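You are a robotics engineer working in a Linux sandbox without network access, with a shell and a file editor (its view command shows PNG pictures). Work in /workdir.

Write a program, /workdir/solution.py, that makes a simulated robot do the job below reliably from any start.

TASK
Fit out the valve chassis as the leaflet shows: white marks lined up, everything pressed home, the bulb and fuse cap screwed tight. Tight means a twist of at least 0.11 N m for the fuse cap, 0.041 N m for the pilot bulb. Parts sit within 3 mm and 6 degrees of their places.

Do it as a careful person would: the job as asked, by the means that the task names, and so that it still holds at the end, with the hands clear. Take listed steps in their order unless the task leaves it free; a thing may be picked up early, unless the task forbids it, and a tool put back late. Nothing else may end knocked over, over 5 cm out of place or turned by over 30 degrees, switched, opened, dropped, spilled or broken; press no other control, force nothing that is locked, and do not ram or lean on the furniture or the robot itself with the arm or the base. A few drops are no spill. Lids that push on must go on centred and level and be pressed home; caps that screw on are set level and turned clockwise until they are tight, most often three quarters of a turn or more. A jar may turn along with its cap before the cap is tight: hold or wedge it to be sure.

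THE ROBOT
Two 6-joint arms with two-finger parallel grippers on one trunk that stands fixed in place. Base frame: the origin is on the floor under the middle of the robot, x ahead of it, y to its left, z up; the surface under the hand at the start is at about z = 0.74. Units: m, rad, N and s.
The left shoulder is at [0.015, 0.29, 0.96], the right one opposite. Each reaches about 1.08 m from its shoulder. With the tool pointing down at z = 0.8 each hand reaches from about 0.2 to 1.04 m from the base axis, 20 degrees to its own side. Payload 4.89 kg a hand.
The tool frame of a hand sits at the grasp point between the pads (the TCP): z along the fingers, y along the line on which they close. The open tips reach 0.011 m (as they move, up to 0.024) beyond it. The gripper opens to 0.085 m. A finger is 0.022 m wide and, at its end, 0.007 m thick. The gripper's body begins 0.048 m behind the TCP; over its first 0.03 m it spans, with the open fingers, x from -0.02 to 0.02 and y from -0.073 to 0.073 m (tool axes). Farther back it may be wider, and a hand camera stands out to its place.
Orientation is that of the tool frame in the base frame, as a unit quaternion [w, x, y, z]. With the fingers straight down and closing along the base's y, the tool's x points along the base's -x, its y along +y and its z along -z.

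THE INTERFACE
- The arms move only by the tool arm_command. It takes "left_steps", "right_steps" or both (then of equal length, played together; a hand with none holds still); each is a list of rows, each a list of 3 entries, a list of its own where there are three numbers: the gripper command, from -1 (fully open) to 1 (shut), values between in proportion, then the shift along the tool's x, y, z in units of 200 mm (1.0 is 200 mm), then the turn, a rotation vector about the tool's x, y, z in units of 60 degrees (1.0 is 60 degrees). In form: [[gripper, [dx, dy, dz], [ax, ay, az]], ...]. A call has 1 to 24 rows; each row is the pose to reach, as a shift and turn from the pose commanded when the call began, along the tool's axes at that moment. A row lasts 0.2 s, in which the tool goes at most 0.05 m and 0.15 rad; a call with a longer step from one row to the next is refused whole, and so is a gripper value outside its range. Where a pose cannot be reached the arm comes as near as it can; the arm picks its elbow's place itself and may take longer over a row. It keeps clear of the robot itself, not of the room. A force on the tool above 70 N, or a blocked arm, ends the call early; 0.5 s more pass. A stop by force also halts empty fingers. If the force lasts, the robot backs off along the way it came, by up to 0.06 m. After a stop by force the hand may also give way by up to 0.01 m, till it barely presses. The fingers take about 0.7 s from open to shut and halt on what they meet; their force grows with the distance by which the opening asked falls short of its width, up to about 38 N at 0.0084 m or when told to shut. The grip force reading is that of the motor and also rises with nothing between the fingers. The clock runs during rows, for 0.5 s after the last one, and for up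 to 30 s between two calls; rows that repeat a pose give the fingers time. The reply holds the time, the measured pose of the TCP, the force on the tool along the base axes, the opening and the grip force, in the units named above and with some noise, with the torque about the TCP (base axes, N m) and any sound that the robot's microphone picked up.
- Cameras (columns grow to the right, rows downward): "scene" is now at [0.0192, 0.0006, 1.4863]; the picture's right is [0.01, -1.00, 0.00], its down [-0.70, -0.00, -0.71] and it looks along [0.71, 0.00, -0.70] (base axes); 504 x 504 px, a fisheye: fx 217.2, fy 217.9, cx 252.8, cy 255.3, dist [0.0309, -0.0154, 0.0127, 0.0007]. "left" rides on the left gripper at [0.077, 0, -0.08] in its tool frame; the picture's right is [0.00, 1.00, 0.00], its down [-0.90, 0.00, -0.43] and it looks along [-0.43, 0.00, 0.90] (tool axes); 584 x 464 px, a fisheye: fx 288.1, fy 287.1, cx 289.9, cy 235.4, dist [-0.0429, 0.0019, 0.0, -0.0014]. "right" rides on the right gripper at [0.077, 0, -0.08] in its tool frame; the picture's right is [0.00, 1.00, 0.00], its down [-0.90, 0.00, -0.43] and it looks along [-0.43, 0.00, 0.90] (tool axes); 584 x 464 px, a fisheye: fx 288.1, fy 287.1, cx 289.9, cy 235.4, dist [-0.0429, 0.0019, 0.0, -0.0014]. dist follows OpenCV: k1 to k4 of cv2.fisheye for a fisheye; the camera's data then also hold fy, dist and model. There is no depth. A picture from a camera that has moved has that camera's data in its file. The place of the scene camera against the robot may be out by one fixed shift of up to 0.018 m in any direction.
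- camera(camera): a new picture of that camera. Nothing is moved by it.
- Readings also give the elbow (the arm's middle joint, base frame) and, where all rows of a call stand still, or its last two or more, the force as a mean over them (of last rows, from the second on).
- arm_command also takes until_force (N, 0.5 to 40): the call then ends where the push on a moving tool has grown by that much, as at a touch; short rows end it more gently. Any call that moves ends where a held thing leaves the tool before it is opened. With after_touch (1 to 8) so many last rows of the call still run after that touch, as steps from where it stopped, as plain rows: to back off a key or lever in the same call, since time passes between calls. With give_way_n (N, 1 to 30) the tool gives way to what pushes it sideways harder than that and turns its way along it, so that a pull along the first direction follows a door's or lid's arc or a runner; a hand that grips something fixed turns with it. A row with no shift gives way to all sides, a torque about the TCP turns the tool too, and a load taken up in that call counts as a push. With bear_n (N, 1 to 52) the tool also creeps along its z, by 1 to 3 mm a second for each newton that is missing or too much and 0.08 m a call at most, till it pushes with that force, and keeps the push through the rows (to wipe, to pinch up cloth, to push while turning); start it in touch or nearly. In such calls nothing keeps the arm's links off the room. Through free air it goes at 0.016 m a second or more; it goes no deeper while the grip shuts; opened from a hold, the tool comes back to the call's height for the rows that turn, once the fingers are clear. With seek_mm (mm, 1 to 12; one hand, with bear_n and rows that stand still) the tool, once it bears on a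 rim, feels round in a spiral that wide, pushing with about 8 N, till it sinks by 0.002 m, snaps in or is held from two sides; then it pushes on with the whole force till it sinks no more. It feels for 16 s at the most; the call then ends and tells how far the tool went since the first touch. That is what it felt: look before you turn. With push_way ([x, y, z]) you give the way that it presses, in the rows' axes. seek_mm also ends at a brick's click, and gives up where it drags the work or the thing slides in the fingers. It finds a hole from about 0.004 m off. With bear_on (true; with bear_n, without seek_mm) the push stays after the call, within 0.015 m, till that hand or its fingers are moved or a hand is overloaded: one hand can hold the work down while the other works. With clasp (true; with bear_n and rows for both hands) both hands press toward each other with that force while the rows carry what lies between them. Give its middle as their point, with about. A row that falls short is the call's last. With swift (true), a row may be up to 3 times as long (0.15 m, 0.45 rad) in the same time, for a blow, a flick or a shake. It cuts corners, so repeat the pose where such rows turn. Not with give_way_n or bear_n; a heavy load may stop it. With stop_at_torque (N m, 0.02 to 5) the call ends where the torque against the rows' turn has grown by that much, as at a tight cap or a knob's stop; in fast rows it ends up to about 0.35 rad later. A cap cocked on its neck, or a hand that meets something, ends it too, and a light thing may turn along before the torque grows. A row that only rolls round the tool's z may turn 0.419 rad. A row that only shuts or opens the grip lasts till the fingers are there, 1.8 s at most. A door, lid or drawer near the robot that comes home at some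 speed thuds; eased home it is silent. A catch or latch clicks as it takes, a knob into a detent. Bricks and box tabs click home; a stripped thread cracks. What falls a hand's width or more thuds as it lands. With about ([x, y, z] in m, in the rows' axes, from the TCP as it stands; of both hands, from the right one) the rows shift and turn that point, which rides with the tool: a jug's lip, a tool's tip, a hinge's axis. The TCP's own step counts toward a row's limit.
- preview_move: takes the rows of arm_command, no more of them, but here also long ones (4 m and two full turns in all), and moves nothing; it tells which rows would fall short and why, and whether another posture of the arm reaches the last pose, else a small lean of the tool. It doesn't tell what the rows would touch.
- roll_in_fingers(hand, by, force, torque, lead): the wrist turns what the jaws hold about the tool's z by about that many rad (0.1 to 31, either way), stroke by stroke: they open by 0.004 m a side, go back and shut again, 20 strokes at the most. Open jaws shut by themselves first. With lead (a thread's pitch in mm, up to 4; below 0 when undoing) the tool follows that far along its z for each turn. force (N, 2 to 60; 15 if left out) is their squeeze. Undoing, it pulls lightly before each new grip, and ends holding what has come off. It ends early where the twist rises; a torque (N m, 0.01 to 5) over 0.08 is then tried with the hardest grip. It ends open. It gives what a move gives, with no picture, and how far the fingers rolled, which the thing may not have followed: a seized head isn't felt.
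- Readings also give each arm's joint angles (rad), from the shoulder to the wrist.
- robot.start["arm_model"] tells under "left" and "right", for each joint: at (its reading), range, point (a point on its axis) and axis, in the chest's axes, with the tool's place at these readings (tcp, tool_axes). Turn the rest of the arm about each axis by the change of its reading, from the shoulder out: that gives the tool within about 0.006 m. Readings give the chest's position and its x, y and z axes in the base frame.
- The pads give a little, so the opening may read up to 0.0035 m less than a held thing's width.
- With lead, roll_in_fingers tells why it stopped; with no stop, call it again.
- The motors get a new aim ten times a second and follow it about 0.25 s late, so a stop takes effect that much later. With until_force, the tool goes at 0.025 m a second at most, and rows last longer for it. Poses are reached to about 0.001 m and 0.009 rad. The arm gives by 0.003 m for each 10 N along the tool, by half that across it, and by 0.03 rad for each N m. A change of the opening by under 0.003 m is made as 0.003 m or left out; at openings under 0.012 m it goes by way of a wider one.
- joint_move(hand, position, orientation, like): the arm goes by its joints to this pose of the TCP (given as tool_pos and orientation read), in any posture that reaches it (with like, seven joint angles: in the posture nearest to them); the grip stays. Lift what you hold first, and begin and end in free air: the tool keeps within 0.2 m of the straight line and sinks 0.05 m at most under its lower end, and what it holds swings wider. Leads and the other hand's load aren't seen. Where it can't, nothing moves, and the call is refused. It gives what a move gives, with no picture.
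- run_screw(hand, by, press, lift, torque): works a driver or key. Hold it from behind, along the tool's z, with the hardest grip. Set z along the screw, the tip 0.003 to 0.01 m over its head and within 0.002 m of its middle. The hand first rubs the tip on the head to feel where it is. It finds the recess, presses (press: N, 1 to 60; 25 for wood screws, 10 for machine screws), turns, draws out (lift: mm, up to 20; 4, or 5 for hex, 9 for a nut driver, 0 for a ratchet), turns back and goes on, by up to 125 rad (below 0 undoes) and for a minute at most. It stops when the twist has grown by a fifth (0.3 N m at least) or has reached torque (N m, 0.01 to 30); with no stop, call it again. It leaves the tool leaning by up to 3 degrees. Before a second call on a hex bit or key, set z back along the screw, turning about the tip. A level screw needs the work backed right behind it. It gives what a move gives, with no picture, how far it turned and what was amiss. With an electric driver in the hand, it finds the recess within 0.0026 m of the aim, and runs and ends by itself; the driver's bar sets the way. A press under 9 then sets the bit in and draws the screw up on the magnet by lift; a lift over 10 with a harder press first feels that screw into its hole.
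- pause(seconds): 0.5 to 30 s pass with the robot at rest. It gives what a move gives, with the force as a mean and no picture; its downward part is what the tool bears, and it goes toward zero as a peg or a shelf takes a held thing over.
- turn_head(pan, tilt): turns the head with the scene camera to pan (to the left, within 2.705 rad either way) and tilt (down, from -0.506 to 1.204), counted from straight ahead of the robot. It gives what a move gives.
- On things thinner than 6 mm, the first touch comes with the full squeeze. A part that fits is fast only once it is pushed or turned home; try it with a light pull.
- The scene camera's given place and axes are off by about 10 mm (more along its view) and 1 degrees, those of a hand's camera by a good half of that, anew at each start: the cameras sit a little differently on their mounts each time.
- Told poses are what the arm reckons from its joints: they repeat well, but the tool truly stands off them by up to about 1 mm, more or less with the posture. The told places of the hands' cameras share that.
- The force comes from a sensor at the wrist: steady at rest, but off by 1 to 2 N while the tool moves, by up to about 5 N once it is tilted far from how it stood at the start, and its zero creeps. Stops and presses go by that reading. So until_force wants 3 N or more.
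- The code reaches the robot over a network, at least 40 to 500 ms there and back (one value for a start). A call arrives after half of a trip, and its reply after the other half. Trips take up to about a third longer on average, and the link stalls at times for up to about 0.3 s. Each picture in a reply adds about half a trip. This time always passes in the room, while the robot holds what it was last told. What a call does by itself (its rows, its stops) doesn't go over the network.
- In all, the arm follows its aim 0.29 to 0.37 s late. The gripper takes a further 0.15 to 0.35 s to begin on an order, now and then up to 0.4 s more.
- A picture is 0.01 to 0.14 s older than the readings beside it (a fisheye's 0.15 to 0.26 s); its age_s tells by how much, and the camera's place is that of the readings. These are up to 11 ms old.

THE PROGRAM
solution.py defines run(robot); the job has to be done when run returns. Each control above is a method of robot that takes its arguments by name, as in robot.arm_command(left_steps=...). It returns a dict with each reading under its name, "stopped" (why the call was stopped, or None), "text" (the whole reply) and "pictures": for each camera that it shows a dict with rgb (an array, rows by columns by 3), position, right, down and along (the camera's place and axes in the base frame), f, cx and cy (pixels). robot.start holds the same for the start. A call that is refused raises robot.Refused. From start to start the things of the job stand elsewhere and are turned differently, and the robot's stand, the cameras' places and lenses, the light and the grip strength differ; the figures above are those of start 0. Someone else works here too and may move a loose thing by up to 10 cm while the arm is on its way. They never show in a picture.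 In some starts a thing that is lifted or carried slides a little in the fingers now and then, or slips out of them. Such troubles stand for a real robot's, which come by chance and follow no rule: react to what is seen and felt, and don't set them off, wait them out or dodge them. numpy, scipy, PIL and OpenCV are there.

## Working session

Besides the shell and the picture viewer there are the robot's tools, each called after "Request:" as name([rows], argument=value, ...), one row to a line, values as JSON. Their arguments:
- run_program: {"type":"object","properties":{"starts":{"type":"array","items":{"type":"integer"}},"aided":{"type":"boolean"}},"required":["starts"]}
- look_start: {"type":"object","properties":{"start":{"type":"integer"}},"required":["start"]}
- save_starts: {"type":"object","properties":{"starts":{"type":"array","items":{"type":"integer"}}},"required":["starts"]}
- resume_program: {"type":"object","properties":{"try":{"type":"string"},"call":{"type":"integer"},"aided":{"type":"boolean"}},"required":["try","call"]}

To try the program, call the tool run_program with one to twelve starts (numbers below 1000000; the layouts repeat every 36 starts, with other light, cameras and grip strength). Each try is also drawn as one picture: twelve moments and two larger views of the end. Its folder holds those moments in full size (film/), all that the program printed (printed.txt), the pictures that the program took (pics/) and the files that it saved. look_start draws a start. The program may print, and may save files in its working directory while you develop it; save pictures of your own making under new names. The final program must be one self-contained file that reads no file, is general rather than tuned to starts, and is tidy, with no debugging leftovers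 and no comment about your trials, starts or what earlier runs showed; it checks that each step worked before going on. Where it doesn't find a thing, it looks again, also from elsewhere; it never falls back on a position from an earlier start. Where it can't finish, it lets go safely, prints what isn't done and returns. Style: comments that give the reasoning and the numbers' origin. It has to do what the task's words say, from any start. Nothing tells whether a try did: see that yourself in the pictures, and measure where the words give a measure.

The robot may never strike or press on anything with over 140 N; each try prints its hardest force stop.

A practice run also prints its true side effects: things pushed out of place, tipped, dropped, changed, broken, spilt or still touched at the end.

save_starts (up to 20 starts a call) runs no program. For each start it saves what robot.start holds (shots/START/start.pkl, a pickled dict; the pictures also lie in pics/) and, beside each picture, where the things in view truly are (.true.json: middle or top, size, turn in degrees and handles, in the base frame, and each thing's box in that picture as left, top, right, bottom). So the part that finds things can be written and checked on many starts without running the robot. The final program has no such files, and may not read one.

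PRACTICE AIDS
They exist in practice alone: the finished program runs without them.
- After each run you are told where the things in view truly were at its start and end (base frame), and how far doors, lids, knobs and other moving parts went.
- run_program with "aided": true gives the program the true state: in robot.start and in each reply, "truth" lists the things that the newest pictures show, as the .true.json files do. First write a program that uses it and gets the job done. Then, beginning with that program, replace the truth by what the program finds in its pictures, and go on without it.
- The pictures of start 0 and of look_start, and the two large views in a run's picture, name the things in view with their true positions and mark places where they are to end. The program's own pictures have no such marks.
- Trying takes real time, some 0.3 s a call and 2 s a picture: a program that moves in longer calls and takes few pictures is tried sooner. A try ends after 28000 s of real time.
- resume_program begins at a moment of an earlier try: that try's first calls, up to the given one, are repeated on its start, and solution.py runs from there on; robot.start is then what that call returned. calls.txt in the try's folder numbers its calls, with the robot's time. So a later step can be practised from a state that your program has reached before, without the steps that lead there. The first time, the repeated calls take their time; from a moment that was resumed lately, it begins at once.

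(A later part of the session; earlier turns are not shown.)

```bash
cd /workdir; cat src/10_geometry.py src/20_robot_model.py src/30_things.py
```

```text
import itertools
from collections import Counter
from functools import cached_property, lru_cache
from typing import NamedTuple

import cv2
import numpy as np
from scipy import ndimage
from scipy.spatial.transform import Rotation
from scipy.stats import qmc

MM = 0.001
DEG = np.pi / 180
X, Y, Z = np.eye(3)
CORNERS = np.array(list(itertools.product((-1, 1), repeat=3)))
ROLLS = np.arange(0, 360, 15) * DEG
RANDOM = np.random.default_rng(0)


# ---------------------------------------------------------------- geometry
# Poses are 4 x 4 matrices. These helpers also take whole stacks of them.

def norm(v):
    return np.linalg.norm(v, axis=-1)


def unit(v):
    v = np.asarray(v, float)
    return v / np.maximum(norm(v), 1e-12)[..., None]


def turn(vector):
    """Rotation matrix of a rotation vector."""
    vector = np.array(vector, float)
    return Rotation.from_rotvec(vector.reshape(-1, 3)).as_matrix().reshape(vector.shape[:-1] + (3, 3))


def turn_of(T):
    """Rotation vector of a pose or a rotation matrix."""
    R = T[..., :3, :3]
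    return Rotation.from_matrix(R.reshape(-1, 3, 3)).as_rotvec().reshape(R.shape[:-1])


def pose(p=(0, 0, 0), R=np.eye(3)):
    p = np.asarray(p, float)
    T = np.zeros(np.broadcast_shapes(p.shape[:-1], R.shape[:-2]) + (4, 4))
    T[..., :3, :3], T[..., :3, 3], T[..., 3, 3] = R, p, 1
    return T


def spin(axis, angle):
    return pose(R=turn(np.multiply.outer(angle, axis)))


def nudge(x):
    """Pose from six numbers: a shift and a rotation vector."""
    return pose(x[..., :3], turn(x[..., 3:6]))


def inv(T):
    return np.linalg.inv(T)


def place(T, points):
    """Points (n, 3) carried by the pose or poses T."""
    return points @ np.swapaxes(T[..., :3, :3], -1, -2) + T[..., None, :3, 3]


def axes(z, x):
    """Rotation with this z axis and its x axis as near to x as can be."""
    z = unit(z)
    x = unit(x - z * np.sum(z * x, -1, keepdims=True))
    z = np.broadcast_to(z, x.shape)
    return np.stack([x, np.cross(z, x), z], -1)


def level(heading):
    return np.stack([np.cos(heading), np.sin(heading), np.zeros_like(heading)], -1)


def grid(*values):
    """All combinations of the values, one flat array for each."""
    return [g.ravel() for g in np.meshgrid(*values, indexing="ij")]


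def angle_between(a, b):
    return np.arccos(np.clip(np.sum(unit(a) * unit(b), -1), -1, 1))


def between(a, b, shares):
    """Poses on the straight way from a to b."""
    step = inv(a) @ b
    return a @ pose(np.outer(shares, step[:3, 3]), turn(np.outer(shares, turn_of(step))))


def wrap(angle):
    return (angle + np.pi) % (2 * np.pi) - np.pi


# ---------------------------------------------------------------- shapes
# One description of each thing serves to find it, to measure it and to keep clear of it.

class Solid(NamedTuple):
    """A box, or (with radii at its lower and upper end) a cone frustum about its z."""
    colour: str
    T: np.ndarray
    half: np.ndarray
    radii: tuple = None
    rims: tuple = (True, True)  # whether the edges round each end show; a box may lack its upright ones

    def radius(self, z):
        return np.mean(self.radii) + (self.radii[1] - self.radii[0]) * z / (2 * self.half[2])

    def gap(self, points):
        """Signed distance of the points from the surface."""
        p = (points - self.T[:3, 3]) @ self.T[:3, :3]
        if self.radii:
            h = self.half[2]
            d = np.stack([np.hypot(p[..., 0], p[..., 1]) - self.radius(np.clip(p[..., 2], -h, h)),
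                          np.abs(p[..., 2]) - h], -1)
        else:
            d = np.abs(p) - self.half
        return norm(np.maximum(d, 0)) + np.minimum(d.max(-1), 0)

    def hit(self, eye, rays, grow):
        """Distance along each ray to the solid, grown by that much; infinite where it misses."""
        o, d = (eye - self.T[:3, 3]) @ self.T[:3, :3], rays @ self.T[:3, :3]
        d = np.where(np.abs(d) < 1e-9, 1e-9, d)
        half = np.maximum(self.half + grow, 0)
        ends = np.stack([(-half - o) / d, (half - o) / d])
        near, far = ends.min(0).max(1), ends.max(0).min(1)
        if self.radii:
            a, b = np.sum(d[:, :2] ** 2, 1), d[:, :2] @ o[:2]
            root = b * b - a * (o[:2] @ o[:2] - max(min(self.radii) + grow, 0) ** 2)
            chord = np.sqrt(np.maximum(root, 0))
            near, far = np.maximum(near, (-b - chord) / a), np.minimum(far, (-b + chord) / a)
        return np.where((near < far) & (near > 0), near, np.inf)

    def faces(self):
        """Areas of the side and the two ends, or of the box's six faces."""
        x, y, z = self.half
        if self.radii:
            r0, r1 = self.radii
            return np.pi * np.array([(r0 + r1) * np.hypot(2 * z, r1 - r0), r0 * r0, r1 * r1])
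        return 4 * np.repeat([y * z, x * z, x * y], 2)

    def on_face(self, face, u, v):
        """Points and normals on a face, for u and v between 0 and 1."""
        if not self.radii:
            normal = np.eye(3)[face // 2] * (1 if face % 2 else -1) + np.zeros((len(u), 1))
            p = np.insert(np.stack([2 * u - 1, 2 * v - 1], 1), face // 2, 0, 1)
            p = (p + normal) * self.half
        elif face == 0:
            z, out = (2 * v - 1) * self.half[2], level(2 * np.pi * u)
            p = out * self.radius(z)[:, None] + np.outer(z, Z)
            normal = unit(out * 2 * self.half[2] + Z * (self.radii[0] - self.radii[1]))
        else:
            normal = Z * (1 if face == 2 else -1) + np.zeros((len(u), 1))
            p = level(2 * np.pi * u) * np.sqrt(v)[:, None] * self.radii[face - 1] + normal * self.half[2]
        return place(self.T, p), normal @ self.T[:3, :3].T

    def outline(self, eye, step):
        """Points and tangents along the edges and, seen from eye, along the limbs."""
        def spaced(length, least):
            n = max(least, int(length / step))
            return (np.arange(n) + 0.5) / n

        lines, found = [], []
        if self.radii:
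            o, h = (eye - self.T[:3, 3]) @ self.T[:3, :3], self.half[2]
            for r, z, shows in zip(self.radii, (-h, h), self.rims):
                if shows:
                    out = level(2 * np.pi * spaced(2 * np.pi * r, 12))
                    found.append((out * r + Z * z, np.cross(Z, out)))
            cosine = self.radius(o[2]) / np.hypot(o[0], o[1])
            if abs(cosine) < 1 and h > 0.5 * MM:
                for side in (-1, 1):
                    out = level(np.arctan2(o[1], o[0]) + side * np.arccos(cosine))
                    lines.append((out * self.radii[0] - Z * h, out * self.radii[1] + Z * h))
        else:
            lines = [(a * self.half, b * self.half) for a, b in itertools.combinations(CORNERS, 2)
                     if np.sum(a != b) == 1 and norm((a - b) * self.half) > 2.5 * MM
                     and (all(self.rims) or a[2] == b[2])]
        for a, b in lines:
            along = spaced(norm(b - a), 2)[:, None]
            found.append((a + along * (b - a), unit(b - a) + 0 * along))
        if not found:
            return np.zeros((0, 3)), np.zeros((0, 3))
        points, tangents = map(np.vstack, zip(*found))
        return place(self.T, points), tangents @ self.T[:3, :3].T


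def box(colour, xs, ys, zs, T=np.eye(4)):
    """A box between these limits, in mm."""
    limits = np.array([xs, ys, zs]) * MM
    return Solid(colour, T @ pose(limits.mean(1)), np.ptp(limits, axis=1) / 2)


def rod(colour, zs, radius, at=(0, 0), top_radius=None, rims=(True, True)):
    """An upright cylinder or frustum, in mm."""
    radii = (radius * MM, (top_radius or radius) * MM)
    half = np.array([max(radii), max(radii), (zs[1] - zs[0]) * MM / 2])
    return Solid(colour, pose(np.array([*at, np.mean(zs)]) * MM), half, radii, rims)


def lathe(colour, *profile):
    """Frustums through the (z, radius) points of a smooth profile, in mm."""
    last = len(profile) - 2
    return [rod(colour, (a[0], b[0]), a[1], top_radius=b[1], rims=(i == 0, i == last))
            for i, (a, b) in enumerate(zip(profile, profile[1:]))]


def bar(a, b, half_x, half_y):
    """A box from point a to point b, in mm, with its x near the frame's."""
    a, b = np.array(a, float), np.array(b, float)
    return box("robot", (-half_x, half_x), (-half_y, half_y), (0, norm(b - a)), pose(a * MM, axes(b - a, X)))


class Shape:
    def __init__(self, *solids):
        self.solids = solids
        self.centres = np.array([s.T[:3, 3] for s in solids])
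        self.sizes = np.array([norm(s.half) for s in solids])
        corners = np.array([place(s.T, s.half * CORNERS) for s in solids])
        self.lows, self.highs = corners.min(1), corners.max(1)

    def gap(self, points, within):
        """Distance of each point from the shape, or `within` if that is less."""
        gaps = np.full(points.shape[:-1], float(within))
        near = np.all((points > self.lows.min(0) - within) & (points < self.highs.max(0) + within), -1)
        if near.any():
            p = points[near]
            close = np.all((self.highs > p.min(0) - within) & (self.lows < p.max(0) + within), 1)
            gaps[near] = np.min([gaps[near]] + [s.gap(p) for s in itertools.compress(self.solids, close)], 0)
        return gaps

    @cached_property
    def hull(self):
        """Points on the edges and faces: enough of them to test for contact."""
        edges = np.vstack([s.outline(Y, 6 * MM)[0] for s in self.solids])
        return np.vstack([edges[self.gap(edges, MM) > -0.2 * MM], self.skin[0][:int(self.skin[3] / (15 * MM) ** 2)]])

    def hits(self, eye, rays, grow=0.0):
        """For each solid: the rays that pass near it and their distances to it."""
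        for solid, centre, size in zip(self.solids, self.centres, self.sizes + abs(grow)):
            d = centre - eye
            cone = np.sqrt(d @ d - size * size) if d @ d > size * size else -np.inf
            near = np.flatnonzero(rays @ d.astype(rays.dtype) > cone)
            if len(near):
                yield solid, near, solid.hit(eye, rays[near], grow)

    @cached_property
    def skin(self):
        """Evenly spread points of the outer surface: places, normals, colours, and their whole area.

        They come from a Halton sequence, so that the first few hundred are evenly spread too."""
        faces = [(s, f) for s in self.solids for f in range(len(s.faces()))]
        bounds = np.cumsum(np.concatenate([[0]] + [s.faces() for s in self.solids]))
        u, v = qmc.Halton(2, scramble=False).random(3000).T
        v = v * bounds[-1]
        points, normals, colours = np.zeros((len(u), 3)), np.zeros((len(u), 3)), np.zeros(len(u), int)
        for (solid, face), low, high in zip(faces, bounds, bounds[1:]):
            on = (v >= low) & (v < high)
            points[on], normals[on] = solid.on_face(face, u[on], (v[on] - low) / (high - low))
            colours[on] = COLOUR[solid.colour]
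        outer = self.gap(points + normals * 0.05 * MM, MM) > 0
        return (points[outer].astype(np.float32), normals[outer].astype(np.float32), colours[outer],
                bounds[-1] * outer.mean())


class Thing:
    """A shape at a pose in the room."""

    def __init__(self, name, shape, T):
        self.name, self.shape, self.T = name, shape, T
        self.marked = False  # whether its white mark or its hole has been seen, so that it's known which way it points

    @property
    def middle(self):
        return place(self.T, (self.shape.lows.min(0) + self.shape.highs.max(0))[None] / 2)[0]

    def gap(self, points, within):
        return self.shape.gap((points - self.T[:3, 3]) @ self.T[:3, :3], within)

    def hits(self, eye, rays, grow=0.0):
        R = self.T[:3, :3]
        return self.shape.hits((eye - self.T[:3, 3]) @ R, rays @ R.astype(rays.dtype), grow)


# ---------------------------------------------------------------- the robot's body
# Link lengths and joint ranges are those of robot.start["arm_model"]; the ranges are narrowed
# so that the elbow and the wrist stay clear of their stretched (singular) postures.

SIDE = {"left": 1, "right": -1}
OTHER = {"left": "right", "right": "left"}
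UPPER_ARM, FOREARM, WRIST_OFFSET, WRIST, HAND = 0.425, 0.392, 0.134, 0.100, 0.242
JOINT_LOW = np.array([-1.5, -1.0, 0.30, -0.3, 0.25, -2.93])
JOINT_HIGH = np.array([1.5, 1.75, 2.65, 4.6, 2.75, 2.93])
FULL_OPENING = 0.085


def shoulder(hand):
    return np.array([0.06, 0.42 * SIDE[hand], 0.96])


def forward(hand, q):
    """Tool pose at the joint angles q, and the ends of the arm's links as (a, b, radius)."""
    s = SIDE[hand]
    swing, lift, elbow, pitch, yaw, roll = np.moveaxis(q, -1, 0)[..., None]
    out = level(-s * swing[..., 0])
    inward = -s * np.cross(Z, out)
    slope = lift + elbow - pitch
    ahead, down = out * np.cos(slope) - Z * np.sin(slope), -Z * np.cos(slope) - out * np.sin(slope)
    knee = shoulder(hand) + UPPER_ARM * (np.sin(lift) * out + np.cos(lift) * Z)
    cuff = knee + FOREARM * (np.sin(lift + elbow) * out + np.cos(lift + elbow) * Z)
    bend = cuff + WRIST_OFFSET * inward
    wrist = bend + WRIST * ahead
    z = down * np.sin(yaw) + inward * np.cos(yaw)
    x = -ahead * np.cos(roll) + s * np.cross(z, ahead) * np.sin(roll)
    links = [(shoulder(hand) + 0.138 * inward, knee + 0.138 * inward, 0.06),
             (knee - 0.02 * inward, knee + 0.16 * inward, 0.065), (knee, cuff, 0.048),
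             (cuff - 0.02 * inward, bend, 0.048), (bend - 0.02 * ahead, wrist, 0.048),
             (wrist - 0.02 * z, wrist + 0.085 * z, 0.046)]
    return pose(wrist + HAND * z, axes(z, x)), links


def inverse(hand, T):
    """Joint angles, elbow up, for the tool poses T; NaN where the arm can't take them."""
    s, z = SIDE[hand], T[..., :3, 2]
    wrist = T[..., :3, 3] - HAND * z - shoulder(hand)
    with np.errstate(invalid="ignore", divide="ignore"):
        heading = np.arctan2(wrist[..., 1], wrist[..., 0]) + s * np.arcsin(WRIST_OFFSET / norm(wrist[..., :2]))
        out = level(heading)
        yaw = np.arccos(np.clip(np.sum(z * -s * np.cross(Z, out), -1), -1, 1))
        slope = np.arctan2(-np.sum(z * out, -1), -z[..., 2])
        ahead = out * np.cos(slope)[..., None] - Z * np.sin(slope)[..., None]
        r, h = np.sum((wrist - WRIST * ahead) * out, -1), (wrist - WRIST * ahead)[..., 2]
        elbow = np.arccos((r * r + h * h - UPPER_ARM ** 2 - FOREARM ** 2) / (2 * UPPER_ARM * FOREARM))
        lift = np.arctan2(r, h) - np.arctan2(FOREARM * np.sin(elbow), UPPER_ARM + FOREARM * np.cos(elbow))
        x = T[..., :3, 0]
        roll = s * np.arctan2(np.sum(np.cross(ahead, x) * z, -1), -np.sum(ahead * x, -1))
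        return np.stack([-s * heading, lift, elbow, lift + elbow - slope, yaw, roll], -1)


def room_in_joints(q):
    """How far the joint nearest to a limit is from it; negative beyond it or out of reach."""
    return np.nan_to_num(np.minimum(q - JOINT_LOW, JOINT_HIGH - q).min(-1), nan=-1.0)


def tip_reach(opening):
    """How far the finger tips stand beyond the TCP: they swing on 57.5 mm links (11 to 24 mm)."""
    return np.sqrt(0.0575 ** 2 - (0.037 - (FULL_OPENING - opening) / 2) ** 2) - 0.033


@lru_cache(maxsize=None)
def hand_shape(opening_mm):
    """The gripper in its tool frame, from the task's figures and from side views of it."""
    y, tip = opening_mm / 2, tip_reach(opening_mm * MM) / MM
    swing = np.arcsin((y - 5.5) / 57.5)
    crank = np.array([30.6 + 31.5 * np.cos(0.57 - swing), -83.5 + 31.5 * np.sin(0.57 - swing)])
    solids = [box("robot", (-19, 19), (-38, 38), (-100, -75)), box("robot", (-19, 19), (-18, 18), (-75, -56)),
              rod("robot", (-160, -96), 39), box("robot", (-52, -26), (-16, 16), (-116, -80)),
              bar((35, 0, -117), (72, 0, -100), 6, 8), bar((89, 0, -107), (77, 0, -80), 15, 15)]
    for s in (-1, 1):
        solids += [box("robot", (-11, 11), (s * y, s * (y + 7.5)), (tip - 38, tip)),
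                   bar((0, s * (y + 6), tip - 20), (0, s * (y + 9), tip - 46), 11, 4.5),
                   bar((0, s * (y + 2), tip - 42), (0, s * (y + 31), tip - 53), 13.5, 6),
                   bar((0, s * 13, -78), (0, s * (y + 7), tip - 42), 19.5, 6),
                   bar((0, s * (y + 25), tip - 49), (0, s * crank[0], crank[1] - 4), 13.5, 6.5),
                   bar((0, s * 30, -84), (0, s * crank[0], crank[1]), 13.5, 7)]
    return Shape(*solids)


def gripper(opening):
    return hand_shape(int(round(np.clip(opening, 0, FULL_OPENING) / MM)))


# ---------------------------------------------------------------- the things of the job
# Sizes in mm, measured in close pictures. A part's frame has its origin at the end that goes
# in first, z along the part and -y toward its white mark.

BENCH_TOP = 0.74
DECK, SOCKET_TOP = 40, 54.5


def plug(colour, radius, top):
    return [rod("pins", (2, 14), 9.3, rims=(False, False)), rod(colour, (0, 14), 3.9, rims=(True, False)),
            rod(colour, (14, top), radius)]


def rounded(colour, half, radius, zs):
    """A square prism with rounded upright edges."""
    flat = half - radius
    return [box(colour, (-x, x), (-y, y), zs)._replace(rims=(False, False)) for x, y in ((half, flat), (flat, half))] + [
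        rod(colour, zs, radius, at, rims=(False, False)) for at in itertools.product((-flat, flat), repeat=2)]


SHAPES = {
    "rectifier": Shape(*plug("red", 16, 30), *lathe("glass", (30, 14), (47, 16.8), (64, 19.5), (72, 18), (84, 13)),
                       *lathe("mirror", (84, 13), (96, 12), (103, 5))),
    "capacitor": Shape(*plug("black", 15.5, 26), rod("blue", (26, 83), 16), rod("mirror", (83, 84), 14)),
    "output valve": Shape(*plug("black", 16, 30), rod("glass", (30, 86), 14.5),
                          *lathe("mirror", (86, 14.5), (92.5, 10.5), (95, 3))),
    "small valve": Shape(*plug("yellow", 14.5, 30), rod("glass", (30, 67), 13),
                         *lathe("mirror", (67, 13), (73.5, 9.5), (76, 3))),
    "coil": Shape(*plug("black", 14, 20), *rounded("copper", 16, 4, (20, 76)),
                  *[box("label", (-x, x), (-y, y), (40, 58)) for x, y in ((12, 16.1), (16.1, 12))]),
    "can": Shape(rod("dark", (0, 0.3), 18), rod("silver", (0.3, 80.7), 19), rod("mirror", (80.7, 81), 18),
                 rod("dark", (81, 81.1), 5.5, rims=(False, True))),
    "bulb": Shape(rod("brass", (0, 8), 4), *lathe("opal", (8, 6), (24, 6), (27, 4.5))),
    "fuse": Shape(rod("steel", (0, 32), 3)),
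    "hood": Shape(rod("maroon", (0, 0.3), 8.5), rod("lacquer", (0.3, 3), 10.5), rod("lacquer", (3, 34), 10)),
    "fuse cap": Shape(rod("black", (0, 21), 10)),
    "small knob": Shape(rod("dark", (0, 0.2), 3.2), rod("brown", (0.2, 17.8), 12.5), rod("brass", (17.8, 18), 7.3)),
    "tuning knob": Shape(rod("dark", (0, 0.2), 3.2), rod("ivory", (0.2, 17.8), 16.7), rod("brass", (17.8, 18), 9.8)),
}

# Places on the chassis: x to the right and y to the back of one who reads its labels.
PLAIN_SOCKETS = [(-62, 66), (0, 66), (62, 66), (124, 66), (-62, 0), (62, 0)]
SKIRTED_SOCKETS = [(-124, 0), (0, 0), (124, 0)]
FUSE_HOLDER, LAMP_HOLDER, SHAFTS = (-128, -66), (-68, -66), [(0, -66), (62, -66), (124, -66)]


def chassis_solids():
    yield box("side", (-166, 166), (-98, 98), (0, DECK - 0.5))
    yield box("deck", (-166, 166), (-98, 98), (DECK - 0.5, DECK))
    for x, y in PLAIN_SOCKETS + SKIRTED_SOCKETS:
        if (x, y) in SKIRTED_SOCKETS:
            yield rod("deck", (DECK, SOCKET_TOP - 2), 17, (x, y))
        yield rod("socket", (SOCKET_TOP - 2 if (x, y) in SKIRTED_SOCKETS else DECK, SOCKET_TOP), 17, (x, y))
        yield rod("black", (SOCKET_TOP, SOCKET_TOP + 0.1), 4.3, (x, y), rims=(False, True))
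        yield box("paper", (x - 1.75, x + 1.75), (y - 16.9, y - 9.9), (SOCKET_TOP, SOCKET_TOP + 0.3))
    yield box("black", (-156, -92), (50, 75), (DECK, 94.5))
    yield box("yellow", (-143, -104), (37, 88), (48, 86))
    yield rod("black", (DECK, 61), 7, FUSE_HOLDER)
    yield rod("black", (DECK, 43), 11, LAMP_HOLDER)
    yield rod("steel", (43, 55.5), 8.2, LAMP_HOLDER)
    for at in SHAFTS:
        yield rod("brass", (DECK, 42), 7, at)
        yield rod("steel", (42, 55.5), 2.7, at)


SHAPES["chassis"] = Shape(*chassis_solids())
SHAPES["rack"] = Shape(box("wood", (-93, 93), (-93, 93), (0, 20)),
                       *[rod("hole", (20, 20.1), 10.5, at, rims=(False, True))
                         for at in itertools.product((-62, 0, 62), repeat=2)])
SHAPES["board"] = Shape(box("wood", (-93, 93), (-93, 93), (0, 16)))
FUSE_WELL = np.array([-66, 61.5, 4]) * MM  # the floor of the board's well for the fuse
# An A3 sheet that leans back by 19 degrees on a like sheet; x points away from the reader. It is
# found by its face. After that its pixels are ignored, and it is given a wide berth.
SHAPES["leaflet"] = Shape(box("paper", (0, 1), (-210, 210), (0, 297), spin(Y, 19 * DEG)))
LEAFLET_STAND = Shape(*[box("room", (-8, 8), (-220, 220), (0, 307), pose(X * x * MM, turn(Y * lean * DEG)))
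                        for x, lean in ((0, 19), (194, -19))], box("room", (10, 190), (-220, 220), (0, 20)))


def length_of(name):
    return max(s.T[2, 3] + s.half[2] for s in SHAPES[name].solids)


class Kind(NamedTuple):
    """How a part is held and where it ends, in mm; heights are those of its foot over the bench."""
    depths: tuple  # how far down from its top the finger tips go, to put it in
    hold: float  # the length over which the pads should hold it
    rim: float  # height at which it meets its seat if it is off the middle
    inside: float  # below this height it has found its way in
    home: float
    over: float = 0  # height of the part that it goes over
    pins: float = 0  # length of its pins; parts with pins are keyed and marked
    hole: tuple = ()  # where only a hole tells its ends apart: a radius within it, and two round it
    snaps: bool = True
    torque: float = 0  # N m at which a screwed part is tight


# A plug's spigot goes 3.5 mm into the socket before its key decides; it is in once it is 5 mm down.
PLUG = dict(rim=SOCKET_TOP, inside=SOCKET_TOP - 5, home=41, pins=14)
KNOB = Kind((11, 8, 6.5), 9, rim=56, inside=51, home=44, hole=(1.5, 4.5, 6))
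KINDS = {
    "rectifier": Kind((48, 44), 12, **PLUG),
    "capacitor": Kind((24, 17), 18, **PLUG),
    "output valve": Kind((30, 23), 18, **PLUG),
    "small valve": Kind((27, 21), 16, **PLUG),
    "coil": Kind((22, 15), 18, **PLUG),
    "can": Kind((22, 15), 18, rim=SOCKET_TOP, inside=48, home=DECK, over=117, hole=(4, 10, 15)),
    "bulb": Kind((14, 11, 8), 8, rim=55.5, inside=53.3, home=47.3, snaps=False, torque=0.041),
    "fuse": Kind((9, 7), 8, rim=61, inside=46, home=DECK, snaps=False),
    "hood": Kind((18, 12, 9), 12, rim=55.5, inside=51, home=43, over=74.5, hole=(4, 8, 10)),
    "fuse cap": Kind((12, 9, 7), 9, rim=61, inside=58.8, home=53.5, over=72, hole=(4, 7.5, 9), snaps=False, torque=0.11),
    "small knob": KNOB,
    "tuning knob": KNOB,
}

# The leaflet's steps, in its order.
JOB = [("rectifier", (-62, 66)), ("capacitor", (0, 66)), ("output valve", (62, 66)), ("output valve", (124, 66)),
       *[("small valve", at) for at in SKIRTED_SOCKETS], ("coil", (-62, 0)), ("coil", (62, 0)),
       *[("can", at) for at in SKIRTED_SOCKETS], ("bulb", LAMP_HOLDER), ("fuse", FUSE_HOLDER),
       ("hood", LAMP_HOLDER), ("fuse cap", FUSE_HOLDER),
       ("small knob", SHAFTS[0]), ("small knob", SHAFTS[1]), ("tuning knob", SHAFTS[2])]
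```

```bash
cd /workdir; cat src/40_views.py src/45_colours.py
```

```text
# ---------------------------------------------------------------- pictures

class View:
    """A hand camera's picture, with where that hand stood and what of the robot may be in it."""

    def __init__(self, picture, hand, tool, mount, body, holder=None):
        self.rgb = np.asarray(picture["rgb"])
        self.focal = np.array([picture["f"], picture["fy"]], np.float32)
        self.centre = np.array([picture["cx"], picture["cy"]], np.float32)
        self.dist = [float(k) for k in picture["dist"]]
        self.hand, self.tool, self.camera, self.body = hand, tool, tool @ mount, body
        self.holder = holder  # the other hand's tool pose

    def stretch(self, angle):
        k, a2 = self.dist, angle * angle
        return 1 + a2 * (k[0] + a2 * (k[1] + a2 * (k[2] + a2 * k[3])))

    def pixels(self, p):
        """Fisheye projection of points in the camera's frame."""
        r = np.sqrt(p[..., 0] ** 2 + p[..., 1] ** 2) + 1e-9
        angle = np.minimum(np.arctan2(r, p[..., 2]), 1.4)
        return p[..., :2] * (angle * self.stretch(angle) / r)[..., None] * self.focal + self.centre

    def inside(self, uv):
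        """The picture ends at its frame and at the lens's image circle."""
        height, width = self.rgb.shape[:2]
        u, v = uv[..., 0], uv[..., 1]
        return ((u > 1) & (u < width - 2) & (v > 1) & (v < height - 2)
                & ((u - self.centre[0]) ** 2 + (v - self.centre[1]) ** 2 < (width / 2 - 8) ** 2))

    def sample(self, uv):
        return cv2.remap(self.rgb.astype(np.float32), uv.astype(np.float32), None, cv2.INTER_LINEAR)


def unhidden(eye, points, solid_things, body):
    """Which points the eye sees. Things are shrunk a little, as the points lie on them; the robot is grown."""
    distance = norm(points - eye)
    rays, seen = (points - eye) / distance[:, None], np.ones(len(points), bool)
    for things, grow in ((solid_things, -0.25 * MM), (body, 1.5 * MM)):
        for thing in things:
            for _, near, depth in thing.hits(eye, rays, grow):
                seen[near[depth < distance[near]]] = False
    return seen


def find_edges(view, uv, normals, reach, slide):
    """For outline points: how far along its normal the picture's edge lies (px), and how clear it is.

    With slide, the outline as a whole may first move by that many pixels to where it fits best."""
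    steps = np.arange(-(reach + 1.5 * slide) - 1, reach + 1.5 * slide + 1.01, 0.5)
    tangents = normals[:, ::-1] * [-1, 1]
    across = uv[:, None] + steps[:, None] * normals[:, None]
    profile = sum(view.sample(across + k * tangents[:, None]) for k in (-1, 0, 1)) / 3
    slope = norm(ndimage.gaussian_filter1d(profile, 1.6, axis=1, order=1))
    clear = slope / (slope + 0.03 * profile.mean(2) + 2.0)
    expected = np.zeros(len(uv))
    if slide:
        shifts = np.stack(grid(*[np.arange(-slide, slide + 1.0)] * 2), 1)
        index = np.rint((shifts @ normals.T - steps[0]) * 2).astype(int)
        soft = ndimage.gaussian_filter1d(clear ** 2, reach / 2, axis=1)
        expected = normals @ shifts[soft[np.arange(len(uv)), index].sum(1).argmax()]
    peak = np.zeros(slope.shape, bool)
    peak[:, 1:-1] = (slope[:, 1:-1] >= slope[:, :-2]) & (slope[:, 1:-1] > slope[:, 2:])
    merit = peak * clear * np.maximum(1 - ((steps - expected[:, None]) / (reach + 0.5)) ** 2, 0)
    best, rows = np.clip(merit.argmax(1), 1, len(steps) - 2), np.arange(len(uv))
    before, at, after = (slope[rows, best + k] for k in (-1, 0, 1))
    offset = steps[best] + 0.25 * (before - after) / np.minimum(before - 2 * at + after, -1e-6)
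    found = merit[rows, best] > 0
    return np.where(found, offset, 0), np.where(found, clear[rows, best], 0)


# Glass shows only a faint outline, a ring of pins has no smooth one, and not each face of a coil has its label.
EDGE_TRUST = {"glass": 0.25, "mirror": 0.5, "pins": 0, "label": 0}


class EdgeFit(NamedTuple):
    x: np.ndarray
    support: np.ndarray  # for each view: the share of the outline that lies on an edge


def fit_edges(views, shape, locate, spread, slide, reaches=(4, 3, 2, 1.5), step=3 * MM, others=()):
    """Least squares on edges: the numbers x that lay the shape's outline on the pictures' edges.

    locate(x, view) gives the poses of the camera and of the shape; x = 0 is the first guess and
    spread its uncertainty. Edges are searched anew, and nearer by, in each round."""
    def seen(x, view, points):
        camera, T = locate(x, view)
        return view.pixels(place(inv(camera) @ T, points))

    def misfit(x):
        return np.concatenate([np.sum((seen(x, v, points) - goal) * normals, 1)
                               for v, points, goal, normals, *_ in matches])

    x, spread = np.zeros(len(spread)), np.asarray(spread)
    for reach in reaches:
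        matches = []
        for view in views:
            camera, T = locate(x, view)
            eye = (inv(T) @ camera)[:3, 3]
            lines = [s.outline(eye, step) for s in shape.solids]
            trust = np.repeat([EDGE_TRUST.get(s.colour, 1) for s in shape.solids], [len(line[0]) for line in lines])
            points, tangents = map(np.vstack, zip(*lines))
            keep = (trust > 0) & view.inside(seen(x, view, points)) & unhidden(
                camera[:3, 3], place(T, points), [Thing("", shape, T), *others], view.body)
            points, tangents = points[keep], tangents[keep]
            if len(points) < 8:
                continue
            uv = seen(x, view, points)
            normals = unit(seen(x, view, points + 0.1 * MM * tangents) - uv)[:, ::-1] * [-1, 1]
            offset, clear = find_edges(view, uv, normals, reach, slide)
            matches.append((view, points, uv + offset[:, None] * normals, normals, clear ** 2, trust[keep]))
        if not matches:
            return EdgeFit(x, np.zeros(1))
        clear, trust = np.concatenate([m[4:] for m in matches], 1)
        for scale in (reach + slide, reach / 2, reach / 4, reach / 4):
            r = misfit(x)
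            J = np.stack([(misfit(x + 1e-5 * e) - r) / 1e-5 for e in np.eye(len(x))], 1)
            weight = trust * clear / (1 + (r / scale) ** 2)
            x = x - np.linalg.solve(J.T * weight @ J + np.diag(spread ** -2.0), J.T * weight @ r + x / spread ** 2)
        slide = 0
    good = np.split((np.abs(misfit(x)) < 0.8) & (clear > 0.1), np.cumsum([len(m[1]) for m in matches])[:-1])
    return EdgeFit(x, np.array([np.average(g, weights=m[5]) for g, m in zip(good, matches)]))


# ---------------------------------------------------------------- finding things by their colours
# Each material as the cameras see it once the picture is scaled to give the bench its usual
# colour: a shaded and a lit sample, and the scatter about the line between them (in log units).

BENCH_COLOUR = np.array([70.0, 90.0, 115.0])
COLOURS = {
    "room": ((70, 78, 78), (190, 195, 190), 0.12),
    "robot": ((10, 10, 10), (90, 90, 90), 0.15),
    "bench": ((54, 70, 90), (89, 112, 141), 0.035),
    "wood": ((140, 114, 77), (209, 173, 121), 0.035),
    "hole": ((18, 10, 3), (83, 65, 39), 0.092),
    "deck": ((115, 121, 115), (246, 250, 249), 0.035),
    "side": ((20, 28, 36), (73, 81, 84), 0.059),
    "socket": ((37, 28, 23), (94, 84, 81), 0.054),
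    "paper": ((60, 60, 56), (270, 262, 250), 0.06),
    "black": ((8, 9, 10), (57, 61, 63), 0.075),
    "dark": ((2, 3, 3), (57, 66, 74), 0.094),
    "red": ((71, 15, 12), (155, 73, 66), 0.166),
    "maroon": ((18, -1, -1), (77, 17, 16), 0.244),
    "yellow": ((96, 73, 30), (232, 185, 93), 0.140),
    "blue": ((10, 27, 81), (64, 92, 174), 0.138),
    "copper": ((40, 17, 7), (255, 147, 64), 0.244),
    "label": ((110, 50, 20), (255, 250, 240), 0.25),
    "glass": ((17, 21, 23), (87, 89, 93), 0.111),
    "mirror": ((15, 19, 24), (112, 120, 126), 0.128),
    "pins": ((38, 39, 39), (164, 167, 170), 0.101),
    "silver": ((80, 87, 89), (253, 255, 258), 0.046),
    "steel": ((77, 63, 44), (223, 214, 202), 0.051),
    "brass": ((131, 101, 31), (300, 273, 133), 0.122),
    "opal": ((120, 123, 113), (272, 271, 255), 0.038),
    "ivory": ((89, 87, 72), (332, 321, 281), 0.047),
    "lacquer": ((109, 11, 8), (207, 74, 71), 0.181),
    "brown": ((14, 8, 6), (135, 107, 74), 0.191),
}
COLOUR = {name: i for i, name in enumerate(COLOURS)}
LEVELS = 56
# The most that a pixel can tell against a material: little, if it shows what is behind or around it.
DOUBT = np.array([{"glass": -0.5, "mirror": -0.3, "pins": -1.0}.get(name, -2.5) for name in COLOURS], np.float32)


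def log_colour(rgb):
    return np.log(np.asarray(rgb, float) + 10)


@lru_cache(maxsize=None)
def colour_tables():
    """Log likelihood of each colour code for each material, as a thing's own and as its background.

    The tails are heavy (Student's t), for highlights and print. A background may also be
    covered by any other thing, so that a neighbour's pixels favour no one."""
    low, high = log_colour([0, 300])
    codes = np.stack(grid(*[np.linspace(low, high, LEVELS)] * 3), 1)
    own = []
    for shaded, lit, scatter in COLOURS.values():
        shaded, lit = log_colour(shaded), log_colour(lit)
        cov = np.outer(lit - shaded, lit - shaded) / 7 + np.eye(3) * scatter ** 2
        d = codes - (shaded + lit) / 2
        own.append(-0.5 * np.log(np.linalg.det(cov)) - 4 * np.log1p(np.sum(d @ np.linalg.inv(cov) * d, 1) / 5))
    own = np.array(own, np.float32)
    return own, np.log(0.85 * np.exp(own) + 0.15 * np.exp(own).mean(0))


@lru_cache(maxsize=4)
def ray_grid(size, focal, centre, dist):
    """The ray of each block of 2 x 2 pixels, in the camera's frame."""
    v, u = grid(np.arange(0.5, size[0], 2), np.arange(0.5, size[1], 2))
    d = (np.stack([u, v], 1) - centre) / focal
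    angles = np.linspace(0, 1.4, 200)
    angle = np.interp(norm(d), angles * np.polyval([*dist[::-1], 1], angles ** 2), angles)
    return np.c_[unit(d) * np.sin(angle)[:, None], np.cos(angle)].astype(np.float32)


class Sight:
    """A view set against the things known so far: for each pixel, what should lie there and how far off."""

    def __init__(self, view, things, with_room=False):
        self.view, self.eye, self.things = view, view.camera[:3, 3], []
        self.height, self.width = view.rgb.shape[:2]
        self.rays = ray_grid(view.rgb.shape[:2], tuple(view.focal), tuple(view.centre),
                             tuple(view.dist)) @ view.camera[:3, :3].T.astype(np.float32)
        v, u = grid(np.arange(0, self.height, 2), np.arange(0, self.width, 2))
        self.depth = np.where(view.inside(np.stack([u, v], 1)), 9.0, 0.0).astype(np.float32)
        self.material = np.full(len(self.depth), COLOUR["room"], np.uint8)
        for thing in view.body:
            self.add(thing, 2.5 * MM)
        for thing in things:
            self.add(thing, (-5 if thing.name == "bench" else 0.5) * MM)
        if not with_room:
            self.depth[self.material == COLOUR["room"]] = 0
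        # Exposure and colour cast differ from picture to picture; the blue bench tells both.
        rgb = view.rgb[::2, ::2].reshape(-1, 3).astype(float)
        open_bench = (self.material == COLOUR["bench"]) & (self.depth > 0) & (self.depth < 0.7)
        blue = rgb[open_bench & (rgb[:, 2] > 1.25 * rgb[:, 0] + 5) & (rgb[:, 2] < 2.4 * rgb[:, 0])]
        gain = BENCH_COLOUR / np.median(blue, 0) if len(blue) > 300 else np.ones(3)
        low, high = log_colour([0, 300])
        smooth = cv2.GaussianBlur(view.rgb.astype(np.float32), (0, 0), 0.6)
        steps = np.rint((log_colour(smooth * gain) - low) / (high - low) * (LEVELS - 1)).clip(0, LEVELS - 1)
        self.code = (steps @ [LEVELS ** 2, LEVELS, 1]).astype(np.int32).ravel()

    def add(self, thing, grow=0.0):
        self.things.append(thing)
        for solid, near, depth in thing.hits(self.eye, self.rays, grow):
            front = depth < self.depth[near]
            self.depth[near[front]], self.material[near[front]] = depth[front], COLOUR[solid.colour]

    def evidence(self, p, colours):
        """For points in the camera's frame: whether they show, and the log odds of those materials there."""
        uv = self.view.pixels(p) + 0.5
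        u = uv[..., 0].astype(np.int32).clip(0, self.width - 1)
        v = uv[..., 1].astype(np.int32).clip(0, self.height - 1)
        block, code = (v >> 1) * (self.width // 2) + (u >> 1), self.code[v * self.width + u]
        own, background = colour_tables()
        shows = np.sqrt(np.einsum("...i,...i", p, p)) < self.depth[block] + 3 * MM
        return shows, (own[colours, code] - background[self.material[block], code]).clip(-2.5, 2.0)

    def weigh(self, shape, T, samples):
        """The solid angle that each sample of the shape's skin fills at the poses T, and its evidence."""
        points, normals, colours = (a[:samples] for a in shape.skin[:3])
        seen_from = (inv(self.view.camera) @ T).astype(np.float32)
        p = place(seen_from, points)
        facing = -np.einsum("...i,...i", p, normals @ np.swapaxes(seen_from[..., :3, :3], -1, -2))
        shows, odds = self.evidence(p, colours)
        area = shape.skin[3] / len(points)
        return np.maximum(facing, 0) * shows * area / np.einsum("...i,...i", p, p) ** 1.5, np.maximum(odds, DOUBT[colours])

    def faces(self, point):
        return bool(self.view.inside(self.view.pixels(place(inv(self.view.camera), point[None])))[0])


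def merit(sights, shape, T, samples):
    """Sum of the evidence over all pixels that the shape would cover."""
    return sum(np.sum(np.prod(s.weigh(shape, T, samples), 0), -1) for s in sights)


def likeness(sights, shape, T):
    """Mean evidence over the shape (up to 2; over 1 for the right thing), and the pixels that it rests on."""
    weights, odds = np.concatenate([s.weigh(shape, T, 1500) for s in sights], -1)
    return float(weights @ odds / max(weights.sum(), 1e-9)), float(weights.sum() * sights[0].view.focal[0] ** 2)


def halo(sights, shape, T):
    """Mean evidence just outside the shape's outline: high where it is only a piece of something larger."""
    points, normals, colours = (a[:1500] for a in shape.skin[:3])
    total, count = 0.0, 1e-9
    for sight in sights:
        seen_from = inv(sight.view.camera) @ T
        p = place(seen_from, points + 4 * MM * normals)
        grazing = np.abs(np.sum(unit(p) * (normals @ seen_from[:3, :3].T), 1)) < 0.3
        shows, odds = sight.evidence(p, colours)
        weight = grazing * shows / np.sum(p * p, 1)
        total, count = total + weight @ odds, count + weight.sum()
    return total / count


def climb(value, x, spread, rounds, batch=48):
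    """Cross-entropy search for a maximum near x: sample, keep the best, narrow."""
    x, spread = np.array(x, float), np.array(spread, float)
    for _ in range(rounds):
        xs = x + spread * RANDOM.standard_normal((batch, len(x)))
        xs[0] = x
        best = xs[np.argsort(value(xs))[-batch // 6:]]
        x, spread = best.mean(0), 0.5 * spread + 0.5 * best.std(0)
    return x
```

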